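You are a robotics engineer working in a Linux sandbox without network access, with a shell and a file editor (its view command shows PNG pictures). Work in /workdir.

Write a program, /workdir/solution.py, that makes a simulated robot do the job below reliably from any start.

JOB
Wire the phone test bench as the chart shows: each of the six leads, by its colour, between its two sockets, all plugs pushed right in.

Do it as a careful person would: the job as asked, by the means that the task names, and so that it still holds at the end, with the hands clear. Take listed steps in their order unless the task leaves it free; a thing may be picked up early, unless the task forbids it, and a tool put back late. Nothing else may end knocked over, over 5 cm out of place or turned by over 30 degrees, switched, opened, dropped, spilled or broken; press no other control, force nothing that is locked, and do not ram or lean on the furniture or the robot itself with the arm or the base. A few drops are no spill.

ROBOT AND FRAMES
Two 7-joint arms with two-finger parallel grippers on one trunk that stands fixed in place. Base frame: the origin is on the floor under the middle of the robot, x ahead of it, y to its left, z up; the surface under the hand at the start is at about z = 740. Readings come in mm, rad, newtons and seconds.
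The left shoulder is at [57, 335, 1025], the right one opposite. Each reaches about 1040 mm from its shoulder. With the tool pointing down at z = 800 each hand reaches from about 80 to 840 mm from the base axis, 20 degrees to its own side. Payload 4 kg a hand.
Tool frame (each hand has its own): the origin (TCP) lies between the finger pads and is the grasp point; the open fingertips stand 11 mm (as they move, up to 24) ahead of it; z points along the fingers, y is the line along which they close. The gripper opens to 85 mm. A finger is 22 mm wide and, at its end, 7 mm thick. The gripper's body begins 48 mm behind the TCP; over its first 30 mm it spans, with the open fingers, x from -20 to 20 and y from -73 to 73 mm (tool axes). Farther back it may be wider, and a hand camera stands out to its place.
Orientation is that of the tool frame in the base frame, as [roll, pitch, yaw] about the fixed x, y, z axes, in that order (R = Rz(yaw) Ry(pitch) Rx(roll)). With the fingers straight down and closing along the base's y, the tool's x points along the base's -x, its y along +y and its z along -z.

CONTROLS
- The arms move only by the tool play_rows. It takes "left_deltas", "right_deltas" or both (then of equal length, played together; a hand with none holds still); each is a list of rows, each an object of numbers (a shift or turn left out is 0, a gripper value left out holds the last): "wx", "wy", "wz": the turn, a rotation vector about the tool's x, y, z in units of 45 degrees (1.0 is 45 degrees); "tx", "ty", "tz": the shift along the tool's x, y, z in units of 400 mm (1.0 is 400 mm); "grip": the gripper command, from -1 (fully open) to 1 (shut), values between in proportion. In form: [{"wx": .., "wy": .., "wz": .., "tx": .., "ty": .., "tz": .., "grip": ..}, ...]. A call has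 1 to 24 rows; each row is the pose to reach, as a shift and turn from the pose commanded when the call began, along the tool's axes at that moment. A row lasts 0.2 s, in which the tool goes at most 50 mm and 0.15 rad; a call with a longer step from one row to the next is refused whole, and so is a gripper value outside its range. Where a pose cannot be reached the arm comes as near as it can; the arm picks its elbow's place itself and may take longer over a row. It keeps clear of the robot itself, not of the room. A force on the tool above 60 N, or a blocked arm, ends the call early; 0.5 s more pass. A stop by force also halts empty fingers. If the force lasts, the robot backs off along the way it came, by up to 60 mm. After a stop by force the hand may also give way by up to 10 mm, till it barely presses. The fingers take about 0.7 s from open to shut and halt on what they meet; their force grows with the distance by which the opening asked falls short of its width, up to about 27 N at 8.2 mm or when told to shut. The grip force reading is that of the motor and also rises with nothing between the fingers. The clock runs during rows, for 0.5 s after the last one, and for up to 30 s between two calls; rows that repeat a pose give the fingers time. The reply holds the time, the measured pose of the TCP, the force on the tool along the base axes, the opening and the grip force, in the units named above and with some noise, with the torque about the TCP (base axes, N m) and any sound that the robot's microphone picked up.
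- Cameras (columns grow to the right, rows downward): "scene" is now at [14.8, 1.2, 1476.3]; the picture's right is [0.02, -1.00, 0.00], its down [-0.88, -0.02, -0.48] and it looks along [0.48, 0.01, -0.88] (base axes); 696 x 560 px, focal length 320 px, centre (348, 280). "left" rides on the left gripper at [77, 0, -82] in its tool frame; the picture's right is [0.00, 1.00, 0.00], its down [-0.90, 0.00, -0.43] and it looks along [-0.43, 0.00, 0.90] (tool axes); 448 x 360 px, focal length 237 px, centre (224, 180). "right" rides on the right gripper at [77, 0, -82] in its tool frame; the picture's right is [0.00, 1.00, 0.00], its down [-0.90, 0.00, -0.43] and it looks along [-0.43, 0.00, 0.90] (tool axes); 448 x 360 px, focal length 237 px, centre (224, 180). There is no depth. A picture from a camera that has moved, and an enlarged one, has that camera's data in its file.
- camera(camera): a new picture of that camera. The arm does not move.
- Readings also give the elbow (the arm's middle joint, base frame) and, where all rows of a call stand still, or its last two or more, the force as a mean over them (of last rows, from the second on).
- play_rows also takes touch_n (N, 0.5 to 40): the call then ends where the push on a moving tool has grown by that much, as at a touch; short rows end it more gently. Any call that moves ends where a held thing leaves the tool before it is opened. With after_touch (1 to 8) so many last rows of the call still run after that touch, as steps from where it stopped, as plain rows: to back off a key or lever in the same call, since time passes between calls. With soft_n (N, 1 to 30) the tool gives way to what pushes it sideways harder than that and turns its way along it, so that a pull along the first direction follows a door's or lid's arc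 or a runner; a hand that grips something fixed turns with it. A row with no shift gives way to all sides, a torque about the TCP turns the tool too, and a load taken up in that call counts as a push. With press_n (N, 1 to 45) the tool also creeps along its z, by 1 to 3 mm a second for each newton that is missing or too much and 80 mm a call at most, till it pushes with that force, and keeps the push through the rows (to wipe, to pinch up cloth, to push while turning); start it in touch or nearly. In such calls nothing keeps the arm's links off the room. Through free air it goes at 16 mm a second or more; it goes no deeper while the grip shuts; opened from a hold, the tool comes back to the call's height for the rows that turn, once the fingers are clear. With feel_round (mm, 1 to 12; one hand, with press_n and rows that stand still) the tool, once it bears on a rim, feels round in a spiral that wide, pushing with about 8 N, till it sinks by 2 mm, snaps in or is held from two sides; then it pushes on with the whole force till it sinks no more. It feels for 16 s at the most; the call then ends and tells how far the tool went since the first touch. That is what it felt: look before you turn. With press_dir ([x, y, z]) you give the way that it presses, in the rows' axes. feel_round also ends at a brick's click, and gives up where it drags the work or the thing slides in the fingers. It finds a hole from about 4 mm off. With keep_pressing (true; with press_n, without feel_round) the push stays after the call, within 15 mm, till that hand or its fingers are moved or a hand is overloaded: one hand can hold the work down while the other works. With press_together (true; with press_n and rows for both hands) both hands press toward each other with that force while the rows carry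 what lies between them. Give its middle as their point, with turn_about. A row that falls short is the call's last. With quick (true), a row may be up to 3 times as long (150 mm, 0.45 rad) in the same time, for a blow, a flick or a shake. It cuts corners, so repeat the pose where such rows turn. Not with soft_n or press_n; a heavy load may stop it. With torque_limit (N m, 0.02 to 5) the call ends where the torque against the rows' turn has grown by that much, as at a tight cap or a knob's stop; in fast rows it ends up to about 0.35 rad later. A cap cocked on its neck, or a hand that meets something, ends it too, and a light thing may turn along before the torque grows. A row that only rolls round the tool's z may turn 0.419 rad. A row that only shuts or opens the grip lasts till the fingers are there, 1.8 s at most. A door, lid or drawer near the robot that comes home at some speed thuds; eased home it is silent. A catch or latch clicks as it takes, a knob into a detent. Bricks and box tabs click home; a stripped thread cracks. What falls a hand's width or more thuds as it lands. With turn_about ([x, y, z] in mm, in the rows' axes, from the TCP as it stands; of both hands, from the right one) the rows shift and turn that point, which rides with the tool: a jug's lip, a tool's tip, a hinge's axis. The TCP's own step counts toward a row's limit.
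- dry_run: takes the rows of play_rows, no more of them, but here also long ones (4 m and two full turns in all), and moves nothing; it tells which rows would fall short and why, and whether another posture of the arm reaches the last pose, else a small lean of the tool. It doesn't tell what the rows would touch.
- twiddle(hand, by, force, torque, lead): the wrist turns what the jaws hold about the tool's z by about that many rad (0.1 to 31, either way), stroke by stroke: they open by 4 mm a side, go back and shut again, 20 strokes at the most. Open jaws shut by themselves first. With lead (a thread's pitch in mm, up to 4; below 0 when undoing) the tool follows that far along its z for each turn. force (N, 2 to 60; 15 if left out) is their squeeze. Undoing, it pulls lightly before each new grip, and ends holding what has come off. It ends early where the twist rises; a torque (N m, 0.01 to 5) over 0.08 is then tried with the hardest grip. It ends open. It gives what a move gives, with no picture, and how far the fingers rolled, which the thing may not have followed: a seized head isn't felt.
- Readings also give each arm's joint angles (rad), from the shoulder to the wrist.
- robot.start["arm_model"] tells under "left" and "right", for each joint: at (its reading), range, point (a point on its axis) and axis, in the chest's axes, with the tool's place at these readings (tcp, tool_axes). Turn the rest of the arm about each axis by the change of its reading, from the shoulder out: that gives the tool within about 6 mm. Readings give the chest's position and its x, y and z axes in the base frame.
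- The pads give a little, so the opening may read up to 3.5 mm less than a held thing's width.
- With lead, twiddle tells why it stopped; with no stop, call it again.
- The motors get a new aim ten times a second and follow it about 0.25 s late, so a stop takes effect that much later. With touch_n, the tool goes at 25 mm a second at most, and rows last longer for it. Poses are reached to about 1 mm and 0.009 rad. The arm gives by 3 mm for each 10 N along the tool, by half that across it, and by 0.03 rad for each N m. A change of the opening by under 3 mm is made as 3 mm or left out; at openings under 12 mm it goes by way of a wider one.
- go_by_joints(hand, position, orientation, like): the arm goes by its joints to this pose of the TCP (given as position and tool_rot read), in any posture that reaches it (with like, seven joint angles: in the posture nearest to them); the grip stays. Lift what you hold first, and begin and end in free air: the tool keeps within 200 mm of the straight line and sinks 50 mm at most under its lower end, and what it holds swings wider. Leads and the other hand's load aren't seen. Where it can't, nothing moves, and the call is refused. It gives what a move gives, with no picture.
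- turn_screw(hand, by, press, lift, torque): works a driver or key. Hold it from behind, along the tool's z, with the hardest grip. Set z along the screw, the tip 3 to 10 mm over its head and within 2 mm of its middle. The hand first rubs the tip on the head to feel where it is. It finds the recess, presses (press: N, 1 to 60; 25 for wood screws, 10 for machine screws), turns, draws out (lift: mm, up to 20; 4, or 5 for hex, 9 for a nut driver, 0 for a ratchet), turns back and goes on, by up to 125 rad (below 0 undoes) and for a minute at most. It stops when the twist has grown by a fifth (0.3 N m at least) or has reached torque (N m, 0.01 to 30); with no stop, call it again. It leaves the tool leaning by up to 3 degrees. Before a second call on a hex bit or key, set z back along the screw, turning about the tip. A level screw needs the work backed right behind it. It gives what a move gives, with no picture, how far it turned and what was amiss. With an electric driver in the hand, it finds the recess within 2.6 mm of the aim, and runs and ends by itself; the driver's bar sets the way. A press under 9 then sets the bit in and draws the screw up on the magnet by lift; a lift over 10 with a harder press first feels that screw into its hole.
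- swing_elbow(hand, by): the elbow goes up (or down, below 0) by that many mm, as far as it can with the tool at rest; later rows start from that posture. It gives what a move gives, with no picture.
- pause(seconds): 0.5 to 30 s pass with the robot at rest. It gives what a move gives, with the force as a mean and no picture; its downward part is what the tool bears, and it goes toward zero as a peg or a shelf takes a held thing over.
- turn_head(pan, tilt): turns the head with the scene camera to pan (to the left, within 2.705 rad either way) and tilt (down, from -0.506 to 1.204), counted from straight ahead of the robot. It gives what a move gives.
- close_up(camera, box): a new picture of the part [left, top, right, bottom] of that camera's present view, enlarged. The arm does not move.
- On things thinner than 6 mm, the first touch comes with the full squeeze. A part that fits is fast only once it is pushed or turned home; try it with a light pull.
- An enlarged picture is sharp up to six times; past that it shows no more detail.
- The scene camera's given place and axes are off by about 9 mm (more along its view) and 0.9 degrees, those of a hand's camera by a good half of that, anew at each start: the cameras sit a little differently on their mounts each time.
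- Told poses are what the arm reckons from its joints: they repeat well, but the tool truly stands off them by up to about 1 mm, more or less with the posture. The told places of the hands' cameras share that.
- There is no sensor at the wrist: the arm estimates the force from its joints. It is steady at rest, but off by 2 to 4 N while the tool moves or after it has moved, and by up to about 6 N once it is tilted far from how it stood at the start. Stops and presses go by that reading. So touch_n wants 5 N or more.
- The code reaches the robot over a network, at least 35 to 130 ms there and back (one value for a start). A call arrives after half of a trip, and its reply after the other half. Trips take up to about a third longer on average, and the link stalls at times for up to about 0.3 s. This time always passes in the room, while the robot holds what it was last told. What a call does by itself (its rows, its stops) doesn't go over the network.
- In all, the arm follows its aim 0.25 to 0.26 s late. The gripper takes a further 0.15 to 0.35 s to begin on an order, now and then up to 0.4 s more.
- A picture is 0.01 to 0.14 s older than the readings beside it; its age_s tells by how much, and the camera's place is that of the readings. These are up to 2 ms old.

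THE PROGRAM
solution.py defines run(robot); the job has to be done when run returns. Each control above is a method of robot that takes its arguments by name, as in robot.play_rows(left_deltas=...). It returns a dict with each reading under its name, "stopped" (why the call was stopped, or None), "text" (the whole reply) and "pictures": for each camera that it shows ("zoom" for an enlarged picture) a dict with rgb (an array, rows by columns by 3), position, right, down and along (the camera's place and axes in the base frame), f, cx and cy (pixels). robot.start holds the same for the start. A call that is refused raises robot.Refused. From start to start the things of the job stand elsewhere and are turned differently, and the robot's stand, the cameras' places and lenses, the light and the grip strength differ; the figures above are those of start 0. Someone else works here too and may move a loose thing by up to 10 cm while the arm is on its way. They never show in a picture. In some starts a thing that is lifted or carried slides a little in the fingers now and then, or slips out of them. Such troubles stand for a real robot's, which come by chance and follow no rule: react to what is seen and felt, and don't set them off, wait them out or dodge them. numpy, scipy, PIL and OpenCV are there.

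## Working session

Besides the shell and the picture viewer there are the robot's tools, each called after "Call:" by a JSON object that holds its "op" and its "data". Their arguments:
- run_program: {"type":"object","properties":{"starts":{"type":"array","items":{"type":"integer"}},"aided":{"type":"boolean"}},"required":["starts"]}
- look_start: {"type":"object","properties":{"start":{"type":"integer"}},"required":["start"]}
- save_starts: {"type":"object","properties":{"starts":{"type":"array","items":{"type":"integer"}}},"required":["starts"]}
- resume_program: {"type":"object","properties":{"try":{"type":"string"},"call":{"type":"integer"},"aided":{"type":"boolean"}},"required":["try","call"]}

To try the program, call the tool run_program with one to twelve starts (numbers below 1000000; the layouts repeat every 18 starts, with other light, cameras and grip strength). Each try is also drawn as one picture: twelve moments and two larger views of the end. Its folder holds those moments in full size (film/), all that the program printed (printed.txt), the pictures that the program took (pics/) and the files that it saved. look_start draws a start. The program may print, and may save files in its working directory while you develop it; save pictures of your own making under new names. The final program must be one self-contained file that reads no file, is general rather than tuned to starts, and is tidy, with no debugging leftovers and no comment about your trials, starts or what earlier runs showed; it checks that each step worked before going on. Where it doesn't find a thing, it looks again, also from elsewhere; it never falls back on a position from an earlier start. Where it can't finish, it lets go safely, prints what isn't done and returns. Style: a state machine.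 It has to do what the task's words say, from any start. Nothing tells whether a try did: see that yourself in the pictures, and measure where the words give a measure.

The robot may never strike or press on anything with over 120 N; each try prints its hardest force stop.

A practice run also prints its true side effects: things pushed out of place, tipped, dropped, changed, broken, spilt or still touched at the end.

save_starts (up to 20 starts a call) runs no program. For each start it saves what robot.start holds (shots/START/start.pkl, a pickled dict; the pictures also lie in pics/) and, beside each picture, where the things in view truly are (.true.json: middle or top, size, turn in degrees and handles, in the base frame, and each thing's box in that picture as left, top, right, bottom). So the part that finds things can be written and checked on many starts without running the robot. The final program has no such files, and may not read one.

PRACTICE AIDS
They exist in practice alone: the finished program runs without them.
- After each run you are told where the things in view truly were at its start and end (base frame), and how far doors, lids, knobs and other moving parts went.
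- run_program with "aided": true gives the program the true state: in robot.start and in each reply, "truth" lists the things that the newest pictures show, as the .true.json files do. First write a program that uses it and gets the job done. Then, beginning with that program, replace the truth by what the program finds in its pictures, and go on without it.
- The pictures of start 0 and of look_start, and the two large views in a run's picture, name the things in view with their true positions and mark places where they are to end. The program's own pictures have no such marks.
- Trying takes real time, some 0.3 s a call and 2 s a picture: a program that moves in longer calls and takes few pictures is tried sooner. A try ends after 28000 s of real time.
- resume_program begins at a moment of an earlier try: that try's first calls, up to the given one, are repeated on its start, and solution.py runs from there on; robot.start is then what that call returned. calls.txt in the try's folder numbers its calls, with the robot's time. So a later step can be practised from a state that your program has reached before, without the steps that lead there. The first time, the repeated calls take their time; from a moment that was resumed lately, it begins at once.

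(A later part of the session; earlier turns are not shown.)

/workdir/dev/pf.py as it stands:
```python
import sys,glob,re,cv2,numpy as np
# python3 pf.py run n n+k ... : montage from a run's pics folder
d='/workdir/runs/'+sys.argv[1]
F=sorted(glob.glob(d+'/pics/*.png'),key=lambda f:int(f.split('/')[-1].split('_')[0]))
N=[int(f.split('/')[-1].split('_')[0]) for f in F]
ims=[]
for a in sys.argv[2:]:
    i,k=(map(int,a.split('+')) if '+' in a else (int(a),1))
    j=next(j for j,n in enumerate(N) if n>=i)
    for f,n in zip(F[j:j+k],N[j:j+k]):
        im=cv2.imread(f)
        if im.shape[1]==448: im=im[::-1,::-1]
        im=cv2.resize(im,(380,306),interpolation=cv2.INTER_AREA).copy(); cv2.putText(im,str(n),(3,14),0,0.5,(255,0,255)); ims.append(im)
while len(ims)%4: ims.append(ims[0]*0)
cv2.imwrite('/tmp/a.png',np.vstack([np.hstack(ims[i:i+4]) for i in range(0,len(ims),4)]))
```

View /workdir/runs/036_start147/film.png

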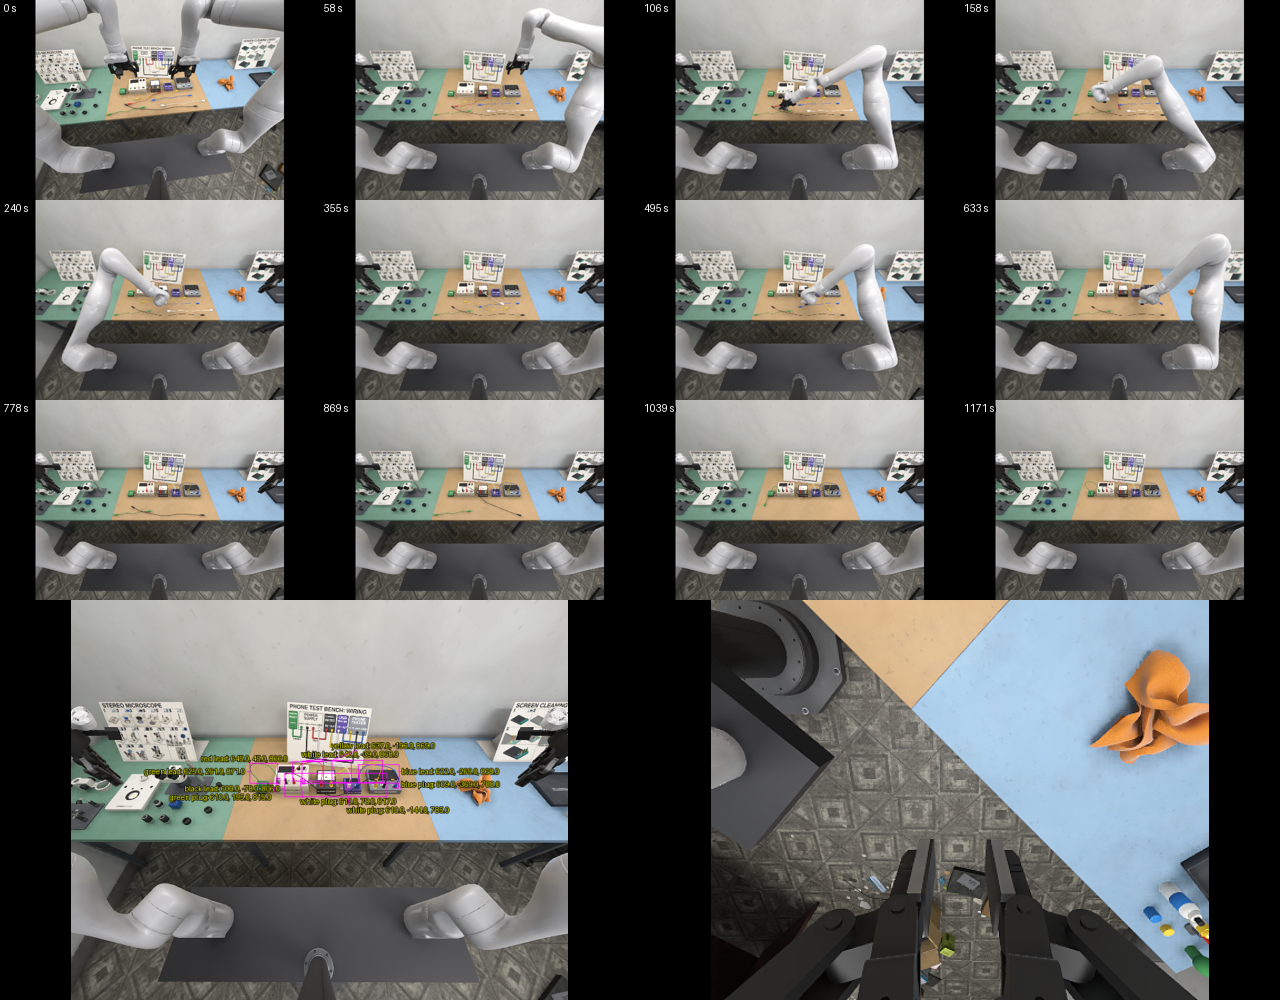

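```bash
cd /workdir/dev; python3 pf.py 035_start143 600+1 >/dev/null; python3 pf.py 036_start147 733 740 750 757+11; cp /tmp/a.png /tmp/b1.png; cd ../runs/036_start156; cat printed.txt; ls pics/*.png | xargs -n1 basename | sed 's/.png//' | tr '\n' ' '; echo; awk '{printf "%s:%s:%s ", $1,$2,substr($4,1,2)} END{print ""}' calls.txt | cut -c1-5200
```

```text
something is in the fingers' way
the blue plug does not meet its socket
All twelve plugs are in.
000_left 000_right 000_scene 005_scene 006_zoom 007_zoom 008_zoom 012_zoom 015_zoom 020_zoom 025_zoom 030_zoom 036_zoom 040_zoom 045_zoom 050_zoom 055_zoom 059_scene 060_zoom 061_zoom 062_zoom 067_zoom 070_zoom 073_zoom 078_zoom 089_zoom 090_zoom 112_zoom 128_zoom 135_scene 136_zoom 137_zoom 138_zoom 143_zoom 145_zoom 148_zoom 153_zoom 157_zoom 158_zoom 183_scene 184_zoom 185_zoom 186_zoom 191_zoom 193_zoom 196_zoom 200_zoom 212_zoom 213_zoom 233_zoom 241_scene 242_zoom 243_zoom 244_zoom 248_zoom 250_zoom 253_zoom 260_scene 261_zoom 262_zoom 263_zoom 267_zoom 269_zoom 272_zoom 276_zoom 281_zoom 282_zoom 303_zoom 318_zoom 324_scene 325_zoom 326_zoom 327_zoom 331_zoom 333_zoom 336_zoom 340_zoom 345_zoom 346_zoom 372_scene 373_zoom 374_zoom 375_zoom 379_zoom 381_zoom 384_zoom 388_zoom 392_zoom 393_zoom 431_scene 432_zoom 433_zoom 434_zoom 438_zoom 440_zoom 443_zoom 447_zoom 451_zoom 452_zoom 484_scene 485_zoom 486_zoom 487_zoom 491_zoom 493_zoom 496_zoom 500_zoom 504_zoom 505_zoom 528_scene 529_zoom 530_zoom 531_zoom 535_zoom 537_zoom 540_zoom 544_zoom 548_zoom 549_zoom 573_scene 574_zoom 575_zoom 576_zoom 580_zoom 582_zoom 585_zoom 589_zoom 594_zoom 595_zoom 620_scene 621_zoom 622_zoom 623_zoom 627_zoom 629_zoom 632_zoom 636_zoom 643_zoom 644_zoom 667_scene 668_zoom 669_zoom 670_zoom 674_zoom 676_zoom 679_zoom 683_zoom 687_zoom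 688_zoom 713_scene 714_zoom 715_zoom 716_zoom 720_zoom 722_zoom 725_zoom 729_zoom 733_zoom 734_zoom 758_scene 759_zoom 760_zoom 761_zoom 762_zoom 763_zoom 764_zoom 765_zoom 766_zoom 767_zoom 768_zoom 769_zoom 770_zoom 
1:4.8:go 2:8.8:go 3:9.9:tu 4:10.0:ca 5:10.1:cl 6:10.2:cl 7:10.4:cl 8:14.5:go 9:15.4:pl 10:15.4:cl 11:18.6:go 12:19.5:pl 13:19.6:cl 14:21.7:go 15:23.4:go 16:24.3:pl 17:24.4:cl 18:26.2:go 19:33.3:go 20:34.2:pl 21:34.2:cl 22:37.4:go 23:39.2:go 24:40.1:pl 25:40.2:cl 26:42.0:go 27:50.8:go 28:54.5:go 29:55.5:pl 30:55.5:cl 31:58.7:go 32:59.6:pl 33:59.7:cl 34:61.7:go 35:63.5:go 36:64.5:pl 37:64.5:cl 38:66.4:go 39:74.1:go 40:75.0:pl 41:75.1:cl 42:78.3:go 43:80.0:go 44:81.0:pl 45:81.0:cl 46:82.9:go 47:93.3:go 48:93.3:ca 49:93.4:cl 50:93.5:cl 51:93.6:cl 52:99.1:go 53:101.7:go 54:103.5:pl 55:103.5:cl 56:105.2:pl 57:105.3:cl 58:106.4:pl 59:108.6:pl 60:108.6:cl 61:110.6:pl 62:112.0:pl 63:115.0:pl 64:115.1:cl 65:119.2:pl 66:122.6:pl 67:133.2:pl 68:138.1:pl 69:142.6:pl 70:146.3:pl 71:148.4:pl 72:148.5:cl 73:148.6:cl 74:149.6:pl 75:151.5:pl 76:152.8:pl 77:154.2:pl 78:155.1:pl 79:156.3:pl 80:158.2:pl 81:159.6:pl 82:160.9:pl 83:162.5:pl 84:163.4:pl 85:164.4:pl 86:165.3:pl 87:166.2:pl 88:167.2:pl 89:168.1:pl 90:169.1:pl 91:170.8:pl 92:170.9:cl 93:173.7:pl 94:175.2:pl 95:176.4:pl 96:177.9:pl 97:179.5:pl 98:182.6:pl 99:184.2:pl 100:185.1:pl 101:186.1:pl 102:187.0:pl 103:187.9:pl 104:188.9:pl 105:190.4:pl 106:190.5:cl 107:191.7:pl 108:194.3:pl 109:198.4:pl 110:201.0:go 111:206.2:go 112:206.3:ca 113:206.4:cl 114:206.5:cl 115:206.6:cl 116:220.2:go 117:221.6:go 118:222.9:pl 119:223.0:cl 120:224.7:pl 121:224.8:cl 122:226.5:pl 123:228.7:pl 124:228.7:cl 125:230.7:pl 126:232.1:pl 127:235.0:pl 128:235.0:cl 129:237.9:pl 130:240.8:pl 131:243.0:pl 132:243.0:cl 133:243.2:cl 134:244.1:pl 135:246.1:pl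 136:247.4:pl 137:248.7:pl 138:249.7:pl 139:250.8:pl 140:252.8:pl 141:254.1:pl 142:255.9:pl 143:256.8:pl 144:257.7:pl 145:258.7:pl 146:259.6:pl 147:260.6:pl 148:261.5:pl 149:262.5:pl 150:264.0:pl 151:265.2:pl 152:267.8:pl 153:271.9:pl 154:278.4:go 155:278.5:ca 156:278.6:cl 157:278.7:cl 158:278.8:cl 159:292.4:go 160:293.9:go 161:295.7:pl 162:295.7:cl 163:297.5:pl 164:297.5:cl 165:298.7:pl 166:300.9:pl 167:301.0:cl 168:303.0:pl 169:304.3:pl 170:307.5:pl 171:307.5:cl 172:311.2:pl 173:314.5:pl 174:324.9:pl 175:333.5:pl 176:335.0:pl 177:339.6:pl 178:344.1:pl 179:345.2:pl 180:347.3:pl 181:347.4:cl 182:347.5:cl 183:348.3:pl 184:350.2:pl 185:351.6:pl 186:352.9:pl 187:353.8:pl 188:355.0:pl 189:356.9:pl 190:358.3:pl 191:360.0:pl 192:361.0:pl 193:361.9:pl 194:362.9:pl 195:363.8:pl 196:364.7:pl 197:365.7:pl 198:366.6:pl 199:367.6:pl 200:369.1:pl 201:369.1:cl 202:370.4:pl 203:372.9:pl 204:377.1:pl 205:382.0:go 206:390.0:go 207:390.0:ca 208:390.1:cl 209:390.2:cl 210:390.3:cl 211:397.0:go 212:398.4:go 213:399.7:pl 214:399.8:cl 215:401.3:pl 216:401.4:cl 217:403.1:pl 218:405.4:pl 219:405.4:cl 220:407.5:pl 221:408.2:pl 222:412.4:pl 223:414.1:go 224:418.2:go 225:418.3:ca 226:418.4:cl 227:418.5:cl 228:418.6:cl 229:425.3:go 230:426.8:go 231:428.1:pl 232:428.1:cl 233:429.7:pl 234:429.7:cl 235:431.3:pl 236:433.5:pl 237:433.5:cl 238:435.6:pl 239:436.7:pl 240:439.7:pl 241:439.7:cl 242:442.5:pl 243:445.2:pl 244:447.4:pl 245:447.4:cl 246:447.5:cl 247:448.5:pl 248:450.4:pl 249:451.8:pl 250:453.1:pl 251:454.0:pl 252:455.2:pl 253:457.1:pl 254:458.3:pl 255:459.2:pl 256:461.1:pl 257:462.5:pl 258:464.0:pl 259:465.6:pl 260:466.5:pl 261:467.4:pl 262:468.4:pl 263:469.3:pl 264:470.3:pl 265:472.0:pl 266:472.1:cl 267:474.9:pl 268:476.4:pl 269:479.6:pl 270:482.7:pl 271:484.3:pl 272:486.0:pl 273:487.2:pl 274:488.1:pl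 275:489.0:pl 276:490.0:pl 277:490.9:pl 278:491.9:pl 279:493.4:pl 280:493.4:cl 281:494.7:pl 282:497.2:pl 283:501.3:pl 284:503.6:go 285:508.7:go 286:508.8:ca 287:508.9:cl 288:509.0:cl 289:509.1:cl 290:515.8:go 291:517.7:go 292:519.4:pl 293:519.5:cl 294:521.2:pl 295:521.3:cl 296:522.4:pl 297:524.6:pl 298:524.7:cl 299:526.7:pl 300:528.0:pl 301:531.4:pl 302:531.5:cl 303:536.5:pl 304:541.3:pl 305:543.4:pl 306:543.5:cl 307:543.6:cl 308:544.6:pl 309:546.5:pl 310:547.8:pl 311:549.2:pl 312:550.3:pl 313:551.5:pl 314:553.4:pl 315:554.9:pl 316:555.9:pl 317:556.8:pl 318:557.8:pl 319:558.7:pl 320:559.7:pl 321:560.6:pl 322:561.5:pl 323:562.5:pl 324:563.4:pl 325:564.4:pl 326:565.3:pl 327:567.1:pl 328:568.2:pl 329:570.7:pl 330:574.9:pl 331:580.0:go 332:580.0:ca 333:580.1:cl 334:580.2:cl 335:580.3:cl 336:586.5:go 337:588.2:go 338:590.0:pl 339:590.0:cl 340:591.8:pl 341:591.8:cl 342:593.0:pl 343:595.4:pl 344:595.4:cl 345:597.4:pl 346:598.8:pl 347:601.7:pl 348:601.8:cl 349:604.8:pl 350:607.8:pl 351:610.0:pl 352:610.0:cl 353:610.1:cl 354:611.1:pl 355:613.0:pl 356:615.1:pl 357:616.5:pl 358:617.4:pl 359:618.5:pl 360:620.5:pl 361:621.6:pl 362:622.6:pl 363:624.5:pl 364:625.8:pl 365:626.8:pl 366:628.7:pl 367:629.9:pl 368:631.0:pl 369:632.9:pl 370:634.5:pl 371:636.6:pl 372:638.4:pl 373:639.5:pl 374:640.5:pl 375:641.4:pl 376:642.3:pl 377:643.3:pl 378:644.2:pl 379:645.2:pl 380:646.1:pl 381:647.0:pl 382:648.0:pl 383:649.7:pl 384:650.9:pl 385:653.4:pl 386:657.6:pl 387:659.3:go 388:664.1:go 389:664.1:ca 390:664.2:cl 391:664.3:cl 392:664.4:cl 393:669.7:go 394:671.6:go 395:673.2:pl 396:673.2:cl 397:675.0:pl 398:675.0:cl 399:676.4:pl 400:678.6:pl 401:678.6:cl 402:680.6:pl 403:681.7:pl 404:684.9:pl 405:685.0:cl 406:689.4:pl 407:693.7:pl 408:695.8:pl 409:695.9:cl 410:696.0:cl 411:696.7:pl 412:698.7:pl 413:700
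```

View /tmp/b1.png

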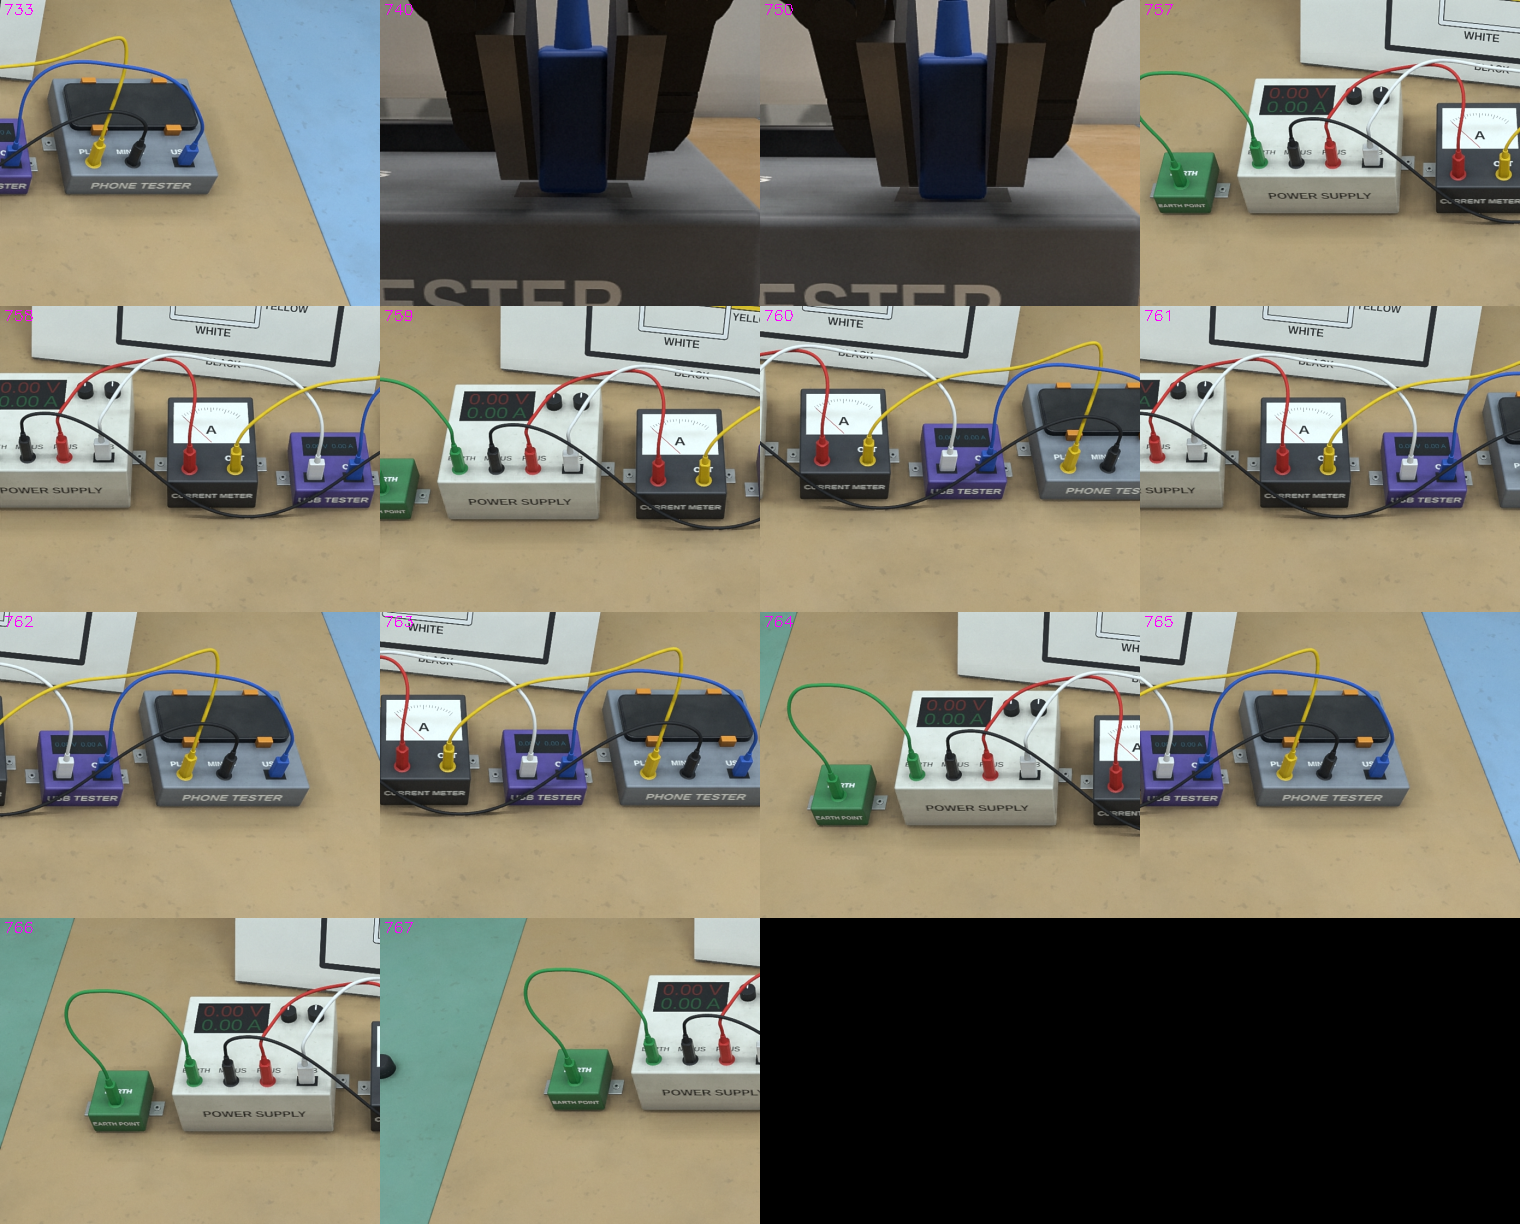

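```bash
sed -n 1305,1600p /workdir/solution.py
```

```text
            for roll in (0, 45) if kind == "banana" else (0, 45, -45, 90):
                guess = Pose(middle + height * rise, lying.R @ turn(Y, pitch) @ turn(X, roll))
                pose, score = fit_plug(sights, kind, guess @ Pose(12 * X, np.eye(3)),
                                       (8, 8, 8, 15, 15, 15), (7, 5, 3.5, 2.5, 1.5, 1))
                under_table = self.bench.origin[2] - pose.at(plug_parts(kind)[0])[:, 2].min()
                fits.append((score - 0.1 * max(under_table - 1, 0) - 0.04 * bool(roll), pose))
            if height and max(score for score, _ in fits) > 0.8:
                break
        return max(fits, key=lambda fit: fit[0])[1]

    def balance(self, pictures):
        """Take the hand camera's colour balance from the table top in its pictures."""
        grid = level_grid(self.bench.origin + (TABLE_EDGE + 10, -450, 0), (220, 900), 5.0)
        colours = np.concatenate([picture.sample(grid)[picture.shows(grid)] for picture in pictures])
        colours = colours[colours[:, 0] > 1.2 * colours[:, 2] + 10]
        if len(colours) > 30:
            self.arm.cameras.gain[self.arm.name] = TABLE_PAINT / np.median(colours, axis=0)

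    # ---- taking and carrying

    def grip(self, transfer):
        """Come down on the plug and shut the fingers on it."""
        arm, grasp = self.arm, transfer.grasp
        self.transfer, self.seat = transfer, transfer.seat
        arm.move(grasp + Z * HOVER, grasp + Z * 16, stride=20, gap=self.width + OPENING, rest=2)
        sight = self.sight([self.plug.pose.at(-12, 0, 0)], 24)[0]
        level = upright_frame(self.plug)[0]
        roll = heading_of((level.R.T @ self.plug.pose.R)[1:, 1])
        pose, score = fit_plug([sight], self.plug.kind, level, (3, 3, 0.5, 3, 1, 4), (3, 2, 1, 0.6), roll)
        shift = (pose.at(-12, 0, 0) - level.at(-12, 0, 0)) * (1, 1, 0)
        if score < 0.35:
            raise Trouble("the plug has moved")
        grasp = grasp + shift
        stop = arm.play(arm.rows_through([grasp + Z * 8, grasp], 3, 0.05) + [grasp], touch_n=7)
        if stop and arm.pose.p[2] > grasp.p[2] + 4.5:
            raise Trouble("something is in the fingers' way")
        arm.set_gap(0)
        pose = arm.pose.inverse() @ pose
        self.held = Pose(pose.p * (1, 0, 1), axes_from(pose.R[:, 0] * (1, 0, 1), X))
        self.roll = 90 * (self.width != self.shape.width) + 45 * (self.plug.kind == "banana" and arm.gap > 12)
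        width = self.width if self.plug.kind == "banana" else self.settle((roll - self.roll + 90) % 180 - 90)
        if not -2.0 < arm.gap - width < (2.8 if self.plug.kind == "banana" else 1.4):
            raise Trouble(f"the fingers stand {arm.gap} mm apart on a plug of {self.width} mm")
        self.way_back = [grasp + 2 * Z]

    def settle(self, askew):
        """Tell from the fingers' gap how much of its roll a flat plug has kept; returns its width so rolled."""
        rolls, depth = np.radians(np.linspace(0, askew, 21)), self.shape.width + self.shape.height - self.width
        widths = self.width * np.cos(rolls) + depth * np.abs(np.sin(rolls))
        best = np.argmin(((widths + 0.1 - self.arm.gap) / 0.25) ** 2 + ((rolls - rolls[-1]) / 0.2) ** 2)
        change = np.degrees(rolls[best]) * (self.arm.gap > self.width + 0.7) - self.askew
        self.roll, self.askew = self.roll + change, self.askew + change
        self.seat = self.seat @ Pose(np.zeros(3), turn(X, -change))
        return widths[best]

    @property
    def holding(self):
        return bool(self.way_back) and self.let_go_at is None and self.arm.gap > self.width - 3

    def check_hold(self):
        """See where the plug sits in the fingers now; sideways only while its tip is in view."""
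        arm, kind, pin = self.arm, self.plug.kind, self.shape.pin
        if not self.holding:
            raise Trouble(f"the {self.plug.colour} plug slipped out of the fingers")
        self.settle(self.askew)
        sight, tool = self.sight((arm.pose @ self.held).at([(pin + 4, 0, 0), (-self.shape.length, 0, 0)]), 9)
        along, sideways = self.held.R[:, 0], self.held.R[:, 1]
        tip_in_view = np.linalg.norm((tool @ self.held).p - self.seat.p) > pin + 5
        if tip_in_view:
            centred = Pose(self.held.p * (1, 0, 1), self.held.R)
            arm.middles.append(side_seen(sight, kind, tool @ centred))
            self.held = centred + np.median(arm.middles) * sideways
        self.held += slide_seen(sight, kind, tool @ (self.held - self.misjudged * along), self.roll) * along
        if tip_in_view:
            self.held += 0.8 * tip_seen(sight, kind, tool @ self.held, self.roll) * sideways

    def carry(self):
        """Lift the plug and bring it upright in front of its socket."""
        lifted, middle, front = self.transfer.carry
        self.arm.move(lifted, stride=12, rest=2, touch_n=SNAG)
        self.way_back.append(lifted)
        self.check_hold()
        for station in (middle, front):
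            self.arm.move(station, stride=12, swing=0.08, rest=0, touch_n=SNAG)
            self.way_back.append(station)

    def cord_starts(self):
        """The way that the held end of the cord takes from the table to the socket."""
        path = [self.transfer.grasp]
        for station in self.transfer.carry + [self.tool_for(self.shape.pin + 14)]:
            path += path[-1].steps_to(station, 6, None)
        return [(pose @ self.held).at(CORD_START) for pose in path]

    def lay_out(self, spots):
        """Let the lead hang over one of the spots, lower its free plug onto the table, and draw the cord straight."""
        arm, front = self.arm, self.transfer.carry[-1]
        for spot in spots:
            for lean, yaw in product((0, 20, 40, 60), (0, 35, -35, 70, -70)):
                axes = turn(Z, yaw) @ front.R @ turn(Y, -lean)
                top = Pose(spot + (CHART[self.plug.colour].length + 45) * Z - axes @ self.held.at(CORD_START), axes)
                landing = top.steps_to(front, 4, None)[0]
                landing.p[2] = min(landing.p[2], top.p[2] - 110)
                if arm.can_follow(arm.rows_through([top, landing, front], 40, 0.2), self.width):
                    arm.move(top, stride=12, rest=10, touch_n=SNAG)
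                    arm.move(landing, front, stride=10, rest=0)
                    return
        raise Trouble(f"there is no room to lay out the {self.plug.colour} lead")

    def put_back(self):
        """Return the plug to the table by the way it came, and set it down by touch."""
        while len(self.way_back) > 1 and self.holding:
            self.arm.move(self.way_back.pop(), stride=8, swing=0.08, rest=0)
        if self.holding:
            self.arm.play(self.arm.rows_through([self.way_back.pop()], 5, 0.08), touch_n=7)

    # ---- plugging in

    def tool_for(self, height):
        """The tool's pose that holds the plug this high over its seat."""
        return (self.seat + height * Z) @ self.held.inverse()

    def pressing(self, height, depth):
        """The pose to aim at for a straight push, this far past the height at which the plug bears."""
        return self.tool_for(height - depth) + YIELD * depth * self.seat.R[:, 2]

    @property
    def height(self):
        return (self.arm.pose @ self.held).p[2] - self.seat.p[2]

    @property
    def home(self):
        return self.arm.snapped and self.height < 0.7

    @property
    def proud(self):
        """Whether the plug stands so high or so springy that something must be caught under it."""
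        return self.height > 1.3 or self.springy

    def arch_cord(self):
        """Lift the plug till its cord is nearly taut and bring it down again, so that the cord stands in an arch."""
        arm, front = self.arm, self.arm.aim
        apart = self.bench.place(OTHER_END[self.socket]) - (front @ self.held).p
        highest = apart[2] + np.sqrt(max((0.8 * CHART[self.plug.colour].length) ** 2 - apart[:2] @ apart[:2], 0))
        for rise in np.arange(highest, 50, -25):
            if arm.can_follow(front.steps_to(front + rise * Z, 8, None), self.width):
                arm.play(arm.rows_through([front + rise * Z], 8, 0.1) + [front + rise * Z] * 3, touch_n=7)
                arm.move(front, stride=8, rest=0)
                return

    def step_over(self):
        """Come to the socket from above, so as not to sweep another lead's cord onto it."""
        stations = [self.arm.aim + 35 * Z, self.tool_for(65)]
        if self.arm.can_follow(self.arm.rows_through(stations + [self.tool_for(30)], 20, 0.1), self.width):
            self.arm.move(*stations, stride=8, rest=0, touch_n=SNAG)

    def line_up(self):
        """Hold the plug over its socket, high enough to see into it, and find both in the camera."""
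        arm, pin = self.arm, self.shape.pin
        camera_height = (self.tool_for(0) @ arm.mount).p[2] - self.seat.p[2]
        arm.move(self.tool_for(max(pin + 14, 48 - camera_height)), stride=8, rest=2, touch_n=SNAG)
        self.way_back[4:] = [arm.aim]
        self.unloaded, arm.snapped = arm.force, False
        self.check_hold()
        picture = arm.look(cube_round(self.seat.p, 20))[0]
        reach, step = 7, 0.2
        response = socket_response(picture, self.seat.p, self.plug.kind, reach, step)
        seen = self.seat.p + np.r_[np.array(np.unravel_index(response.argmax(), response.shape)) * step - reach, 0]
        ray, towards = seen - picture.pose.p, self.seat.R[:, 2]
        seen = seen + ray * ((self.seat.p - seen) @ towards) / (ray @ towards)
        if response.max() > 0.45:
            self.seat = Pose(seen, self.seat.R)

    def feel_rim(self):
        """Touch the socket beside its hole, to learn at which height the tip meets it."""
        height = self.touch_beside(4)
        if height < -1.2:   # the tip may have slid into the hole
            height = max(height, self.touch_beside(-4))
        if height < -11:
            raise Trouble(f"the {self.plug.colour} plug does not meet its socket")
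        self.held += height * self.held.R[:, 0]
        self.misjudged += height

    def touch_beside(self, side):
        """How much higher than expected the tip comes to bear, this far to the side of the hole."""
        arm, pin, aside = self.arm, self.shape.pin, side * self.seat.R[:, 1]
        arm.move(self.tool_for(pin + 8) + aside, stride=6, rest=0)
        for depth in (-1, 1.5, 3.5, 5.5, 7.5, 9.5, 11.5, 13.5):
            arm.press(self.tool_for(pin - depth) + aside)
            if self.height > pin - depth + 2.4:
                break
        height = self.height - pin
        arm.move(self.tool_for(pin + max(height, 0) + 2.5) + aside, stride=3, rest=0)
        return height

    def find_hole(self):
        """Poke lightly about the socket's middle till the tip sinks in.

        A tip that is found well off its expected place belongs to a plug that
        sits askew in the fingers; the hand then turns to set it upright.
        """
        arm, pin = self.arm, self.shape.pin
        middle = self.seat
        for along, across in POKES:
            self.seat = Pose(middle.at(0, across, along - 0.04 * pin), middle.R)
            arm.move(self.tool_for(pin + 2.5), stride=4)
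            light, firm = POKE_TESTS[self.plug.kind]
            if self.poke(*light):
                self.seat = Pose(np.r_[(arm.pose @ self.held).p[:2], middle.p[2]], middle.R)
                if self.poke(*firm) or self.plug.kind != "banana" and self.twist(*firm):
                    self.seat = Pose(np.r_[(arm.pose @ self.held).p[:2], middle.p[2]], middle.R)
                    off = (self.seat.p - middle.p) @ middle.R[:, 2]
                    self.tilt(np.degrees((off - np.clip(off, -1.3, 1.3)) / (pin + 18)))
                    return
            arm.move(self.tool_for(pin + 2.5), stride=3, rest=0)
        raise Trouble(f"the {self.plug.colour} plug does not enter {self.socket}")

    def poke(self, depth, sunk):
        """Aim the tip this far past the rim; whether it then sinks by enough.  A round tip is let slide forwards."""
        pin = self.shape.pin
        self.arm.press(self.tool_for(pin - depth) if self.plug.kind == "banana" else self.pressing(pin, depth))
        return pin - self.height >= sunk

    def twist(self, depth, sunk):
        """Poke with the plug turned to either side, in case it sits rolled in the fingers."""
        straight = self.held
        for degrees in (9, -9):
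            self.held = straight @ Pose(np.zeros(3), turn(X, degrees))
            if self.poke(depth, sunk):
                self.held = straight @ Pose(np.zeros(3), turn(X, degrees / 2))
                return True
        self.held = straight
        return False

    def tilt(self, degrees):
        """Turn the hand about the plug's tip, under a light push."""
        if abs(degrees) > 1 and not self.arm.snapped:
            height, tip = self.height, Pose(self.shape.pin * X, np.eye(3))
            self.held = self.held @ tip @ Pose(np.zeros(3), turn(Y, degrees)) @ tip.inverse()
            self.arm.press(self.pressing(height, 3))

    def push(self, limit):
        """Push straight down, giving way sideways, till the plug snaps home or the force reaches the limit."""
        arm, give, bearing = self.arm, np.zeros(3), min(self.height, 4)
        for height in np.arange(min(self.height - 4, 1), -26, -1.5):
            pose = self.pressing(bearing, bearing - height) + give
            arm.play(arm.rows_through([pose], 2, 0.1) + [pose])
            force, bearing = arm.force - self.unloaded, self.height
            astray = np.linalg.norm((arm.pose @ self.held).p[:2] - self.seat.p[:2]) > 3.5
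            if force[2] > (14 if self.home else limit - 3 * (self.height > 6.2)) or self.height < -2 or astray:
                break
            give += 0.2 * (force - np.clip(force, -2.5, 2.5)) * (1, 1, 0)
        pressed = self.height
        arm.move(self.tool_for(pressed), stride=3)
        self.springy = pressed + 0.8 < self.height < 4.5
        if force[2] > 16.5 or limit > 19:
            self.check_hold()

    def wiggle(self, degrees, depth):
        """Rock and twist a jammed plug about the socket's mouth, aiming this far past where it sticks."""
        arm, straight = self.arm, self.held
        twist = 18 if self.plug.kind == "banana" else 4
        for axis, angle in ((Y, -degrees), (X, twist), (Y, degrees), (X, -twist)):
            for share in (1, 0):
                height, mouth = self.height, Pose(self.height * X, np.eye(3))
                self.held = straight @ mouth @ Pose(np.zeros(3), turn(axis, share * angle)) @ mouth.inverse()
                if not self.home and height > -2 and arm.can_follow([self.tool_for(height + 3)], self.width):
                    arm.press(self.pressing(height, depth))

    def fingertip_room(self):
        """How far the fingertips stand behind the plug's face."""
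        tips = self.held.inverse().at([(x, 0, FINGER_END) for x in (-FINGER_HALF, FINGER_HALF)])
        return -tips[:, 0].max() - self.misjudged

    def as_gripped(self):
        """The plug's pose in the tool's frame if it had not slid or turned in the fingers."""
        planned = self.transfer.grasp.inverse() @ upright_frame(self.plug)[0]
        return planned + (self.held.p - planned.p) * Y

    def grip_afresh(self):
        """Open the fingers round a plug that stands in its socket, and take it higher up."""
        arm, height = self.arm, self.height
        arm.set_gap(arm.gap + 6)
        self.held = self.as_gripped()
        arm.move(self.tool_for(height), stride=3)
        arm.set_gap(0)
        self.check_hold()

    def push_home(self):
        """Push till the plug has snapped in and is down.  One that sticks is wiggled, and pushed a little harder."""
        self.push(19)
        for degrees, depth, limit in ((4, 9.5, 21), (7, 10.5, 24), (4, 13, 30)):
            if self.home or self.springy:
                return
            if self.fingertip_room() < 2.5 and self.shape.pin - self.height > 3.2:
                self.grip_afresh()
                self.push(19)
```

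```bash
cd /workdir/dev; python3 pf.py 036_start156 241+7 260+13; cp /tmp/a.png /tmp/b1.png; grep -n "class Arm" /workdir/solution.py; sed -n "$(grep -n 'class Arm' /workdir/solution.py | cut -d: -f1),+190p" /workdir/solution.py
```

```text
329:class Arm:
class Arm:
    """One arm: its readings, the pose last commanded, and its moves."""

    def __init__(self, robot, name, room, cameras):
        self.robot, self.name, self.room, self.cameras = robot, name, room, cameras
        self.side = 1 if name == "left" else -1
        self.chain = Chain(robot.start, name)
        self.reading = robot.start
        self.aim = self.pose
        self.first_picture = robot.start["pictures"][name]
        self.mount = self.pose.inverse() @ Picture(self.first_picture).told
        self.other = None
        self.parked = False
        self.snapped = False   # whether a plug has been heard to snap home
        self.middles = []      # how far to the side the camera has seen the middle of the jaws

    @property
    def pose(self):
        rot = Rotation.from_euler("xyz", self.reading[self.name + "_tool_rot"])
        return Pose(self.reading[self.name + "_position"], rot.as_matrix())

    @property
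    def joints(self):
        return np.array(self.reading[self.name + "_joint angles"])

    @property
    def gap(self):
        return self.reading[self.name + "_finger_gap"]

    @property
    def force(self):
        return np.array(self.reading[self.name + "_wrist_force"])

    def play(self, poses, gap=None, **options):
        """Go through the poses, one a row; returns why the arm stopped short, or None."""
        for first in range(0, len(poses), 20):
            part, rows = poses[first:first + 20], []
            for pose in part:
                step = self.aim.inverse() @ pose
                values = np.r_[step.p / 400, Rotation.from_matrix(step.R).as_rotvec() / (np.pi / 4)]
                rows.append(dict(zip(("tx", "ty", "tz", "wx", "wy", "wz"), map(float, values))))
                if gap is not None:
                    rows[-1]["grip"] = float(np.clip(1 - gap / 42.5, -1, 1))
            self.reading = self.robot.play_rows(**{self.name + "_deltas": rows}, **options)
            self.parked = False
            self.snapped |= "snap" in str(self.reading.get("heard"))
            self.aim = self.pose if self.reading["stopped"] else part[-1]
            if self.reading["stopped"]:
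                return self.reading["stopped"]
        return None

    def rows_through(self, stations, stride, swing):
        poses = [self.aim]
        for station in stations:
            poses += poses[-1].steps_to(station, stride, swing)
        return poses[1:]

    def move(self, *stations, stride=30.0, swing=0.12, rest=1, gap=None, **options):
        """Move in straight lines through free air, and make sure of having arrived."""
        stop = self.play(self.rows_through(stations, stride, swing) + [stations[-1]] * rest, gap, **options)
        if stop or np.linalg.norm(self.pose.p - stations[-1].p) > 8:
            self.aim = self.pose
            raise Trouble(f"the {self.name} arm did not arrive: {stop or 'out of reach'}")

    def press(self, pose):
        """Aim at a pose just past a contact; the arm's own give makes the force."""
        self.play(self.rows_through([pose], 1.5, 0.03) + [pose] * 2)

    def set_gap(self, gap):
        self.play([self.aim], gap)

    def look(self, points):
        """A close-up of the points from the hand's camera, and the tool's pose in it."""
        camera = self.pose @ self.mount
        view = dict(self.first_picture, position=camera.p, **dict(zip(("right", "down", "along"), camera.R.T)))
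        picture = self.cameras.enlarge(self.name, Picture(view, self.cameras.error[self.name]), points)
        return picture, picture.told @ self.mount.inverse()

    def body_clearance(self, q, beside=None):
        """The least gap between the arm's links and the room or the other arm, as it stands or in that posture."""
        centres, radii = self.chain.balls(q)
        p, R = self.chain.forward(q)[:2]
        hand = p[..., None, :] + np.array([[0, 0, -60.0], [0, 0, -170]]) @ R.swapaxes(-1, -2)
        other, beside = self.other.chain, self.other.joints if beside is None else beside
        others = np.vstack([other.balls(beside)[0], other.points[:2],
                            Pose(*other.forward(beside)[:2]).at([(0, 0, -30), (0, 0, -160)])])
        apart = np.linalg.norm(np.concatenate([centres, hand], -2)[..., None, :] - others, axis=-1)
        return np.minimum(self.room.clearance(centres, radii), apart.min((-1, -2)) - 140)

    def postures(self, p, R, count):
        """Up to count elbow-up postures for each pose: the postures and their poses' indices."""
        rng = np.random.default_rng(count)
        seeds = rng.uniform([-1.2, 0.4, -1.7, 1.0, -2.6, -1.6, -2.6], [1.2, 1.4, 0.7, 2.3, 2.6, 1.6, 2.6],
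                            (len(p) * count, 7))
        index = np.repeat(np.arange(len(p)), count)
        q, miss = self.chain.solve(seeds, p[index], R[index], 14, True)
        elbow = self.chain.forward(q)[2][:, 3]
        good = (miss < 2e-3) & (q[:, 1] > 0.15) & (np.abs(q[:, 2]) < 2.0) & (self.chain.margin(q) > 0.08)
        good &= (elbow[:, 2] > TABLE_Z + 270) & (elbow[:, 1] * self.side > 0)
        return q[good], index[good]

    def swing_room(self, start, end):
        """By how much going by the joints from one posture to another is within the wanted clearances."""
        q = start + np.linspace(0, 1, 25)[:, None] * (end - start)
        p, R = self.chain.forward(q)[:2]
        hand, body = self.room.hand_clearance(p, R, 40.0), self.body_clearance(q)
        lowest = min(p[0, 2], p[-1, 2], TABLE_Z + 200) - 15
        return min(hand.min() - min(hand[0], hand[-1], 30) + 8, (p[:, 2].min() - lowest) / 2,
                   body.min() - min(body[0] - 2, 0))

    def swing(self, posture, depth=0):
        """Go by the joints, in several legs where the arm refuses a long one."""
        p, R = self.chain.forward(posture)[:2]
        angles = Rotation.from_matrix(R).as_euler("xyz")
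        try:
            self.reading = self.robot.go_by_joints(hand=self.name, position=p.tolist(),
                                                   orientation=angles.tolist(), like=posture.tolist())
        except self.robot.Refused as refusal:
            if depth == 3:
                raise Trouble(f"the {self.name} arm refuses: {refusal}") from None
            self.swing((self.joints + posture) / 2, depth + 1)
            self.swing(posture, depth + 1)
            return
        self.parked = False
        self.aim = self.pose if self.reading["stopped"] else Pose(p, R)
        if self.reading["stopped"]:
            raise Trouble(f"the {self.name} arm was stopped: {self.reading['stopped']}")

    def raised(self, posture):
        """The posture after lifting the hand to well above everything on the table."""
        p, R = self.chain.forward(posture)[:2]
        for height in np.linspace(p[2], max(p[2], TABLE_Z + 300), 6):
            higher, miss = self.chain.solve(posture, np.r_[p[:2], height], R, 4)
            if miss > 0.01 or self.chain.margin(higher) < 0.03 or self.body_clearance(higher) < 2:
                break
            posture = higher
        return posture

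    def can_follow(self, poses, gap=None, start=None):
        """Whether the arm can go through the poses, from where it is or from a posture.

        With the fingers' gap given, the hand has to keep off the room as well.
        """
        q = self.joints if start is None else start
        for pose in poses:
            q, miss = self.chain.solve(q, pose.p, pose.R, 3)
            if (miss > 0.01 or self.chain.margin(q) < 0.02 or self.body_clearance(q) < 0
                    or gap and self.room.hand_clearance(pose.p, pose.R, gap) < 1):
                return False
        return True

    def withdraw(self):
        """Draw the fingers back out of any loop of cord, feeling for a snag, but never in under the leads."""
        back = unit(np.minimum(-self.aim.R[:, 2], (0, 1, 1)))
        for direction in (back, unit(back + Z), Z):
            goal = self.aim + 90 * direction
            if self.can_follow(self.aim.steps_to(goal, 4, None), self.gap):
                stop = self.play(self.rows_through([goal], 5, 0.1), touch_n=9)
                if not stop:
                    return

    def travel(self, posture):
        """Go to a posture high over the cords: by the first way that is clear, or else by the roomiest."""
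        here, high_here, high_there = self.joints, self.raised(self.joints), self.raised(posture)
        low_here, low_there = (int(self.chain.forward(q)[0][2] < TABLE_Z + 170) for q in (here, posture))
        tucked = (high_here + high_there) / 2 - np.array([0, 0.45, 0, 0, 0, 0, 0])
        detours = tucked + np.random.default_rng(0).normal(size=(60, 7)) * np.linspace(0, 0.7, 60)[:, None]
        detours = detours[self.chain.margin(detours) > 0.05]
        ways = [[high_here] * low_here + [high_there] * low_there, [high_here, high_there]]
        ways += [[high_here, q, high_there] for q in detours] + [[q, high_there] for q in detours]
        rooms = []
        for way in ways:
            rooms.append(min(map(self.swing_room, [here] + way, way + [posture])))
            if rooms[-1] > 0:
                break
        if max(rooms) < -12:
            raise Trouble(f"no clear way for the {self.name} arm")
        for leg in ways[np.argmax(rooms)] + [posture]:
            if np.abs(leg - self.joints).max() > 0.02:
                self.swing(leg)

    def reach(self, pose, *onward):
        """Travel to a pose, in the handiest posture that can go on through some stations; False if there is none."""
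        q = self.postures(pose.p[None], pose.R[None], 60)[0]
        if not len(q) or self.room.hand_clearance(pose.p, pose.R, 85.0) < 25:
            return False
        path = [step for a, b in zip((pose,) + onward, onward) for step in a.steps_to(b, 40, 0.2)]
        effort = np.abs(q - self.joints).max(1) - 2 * np.minimum(self.chain.margin(q), 0.3)
        for posture in q[np.argsort(effort)]:
            if self.body_clearance(posture) > 15 and self.can_follow(path, start=posture):
                try:
```

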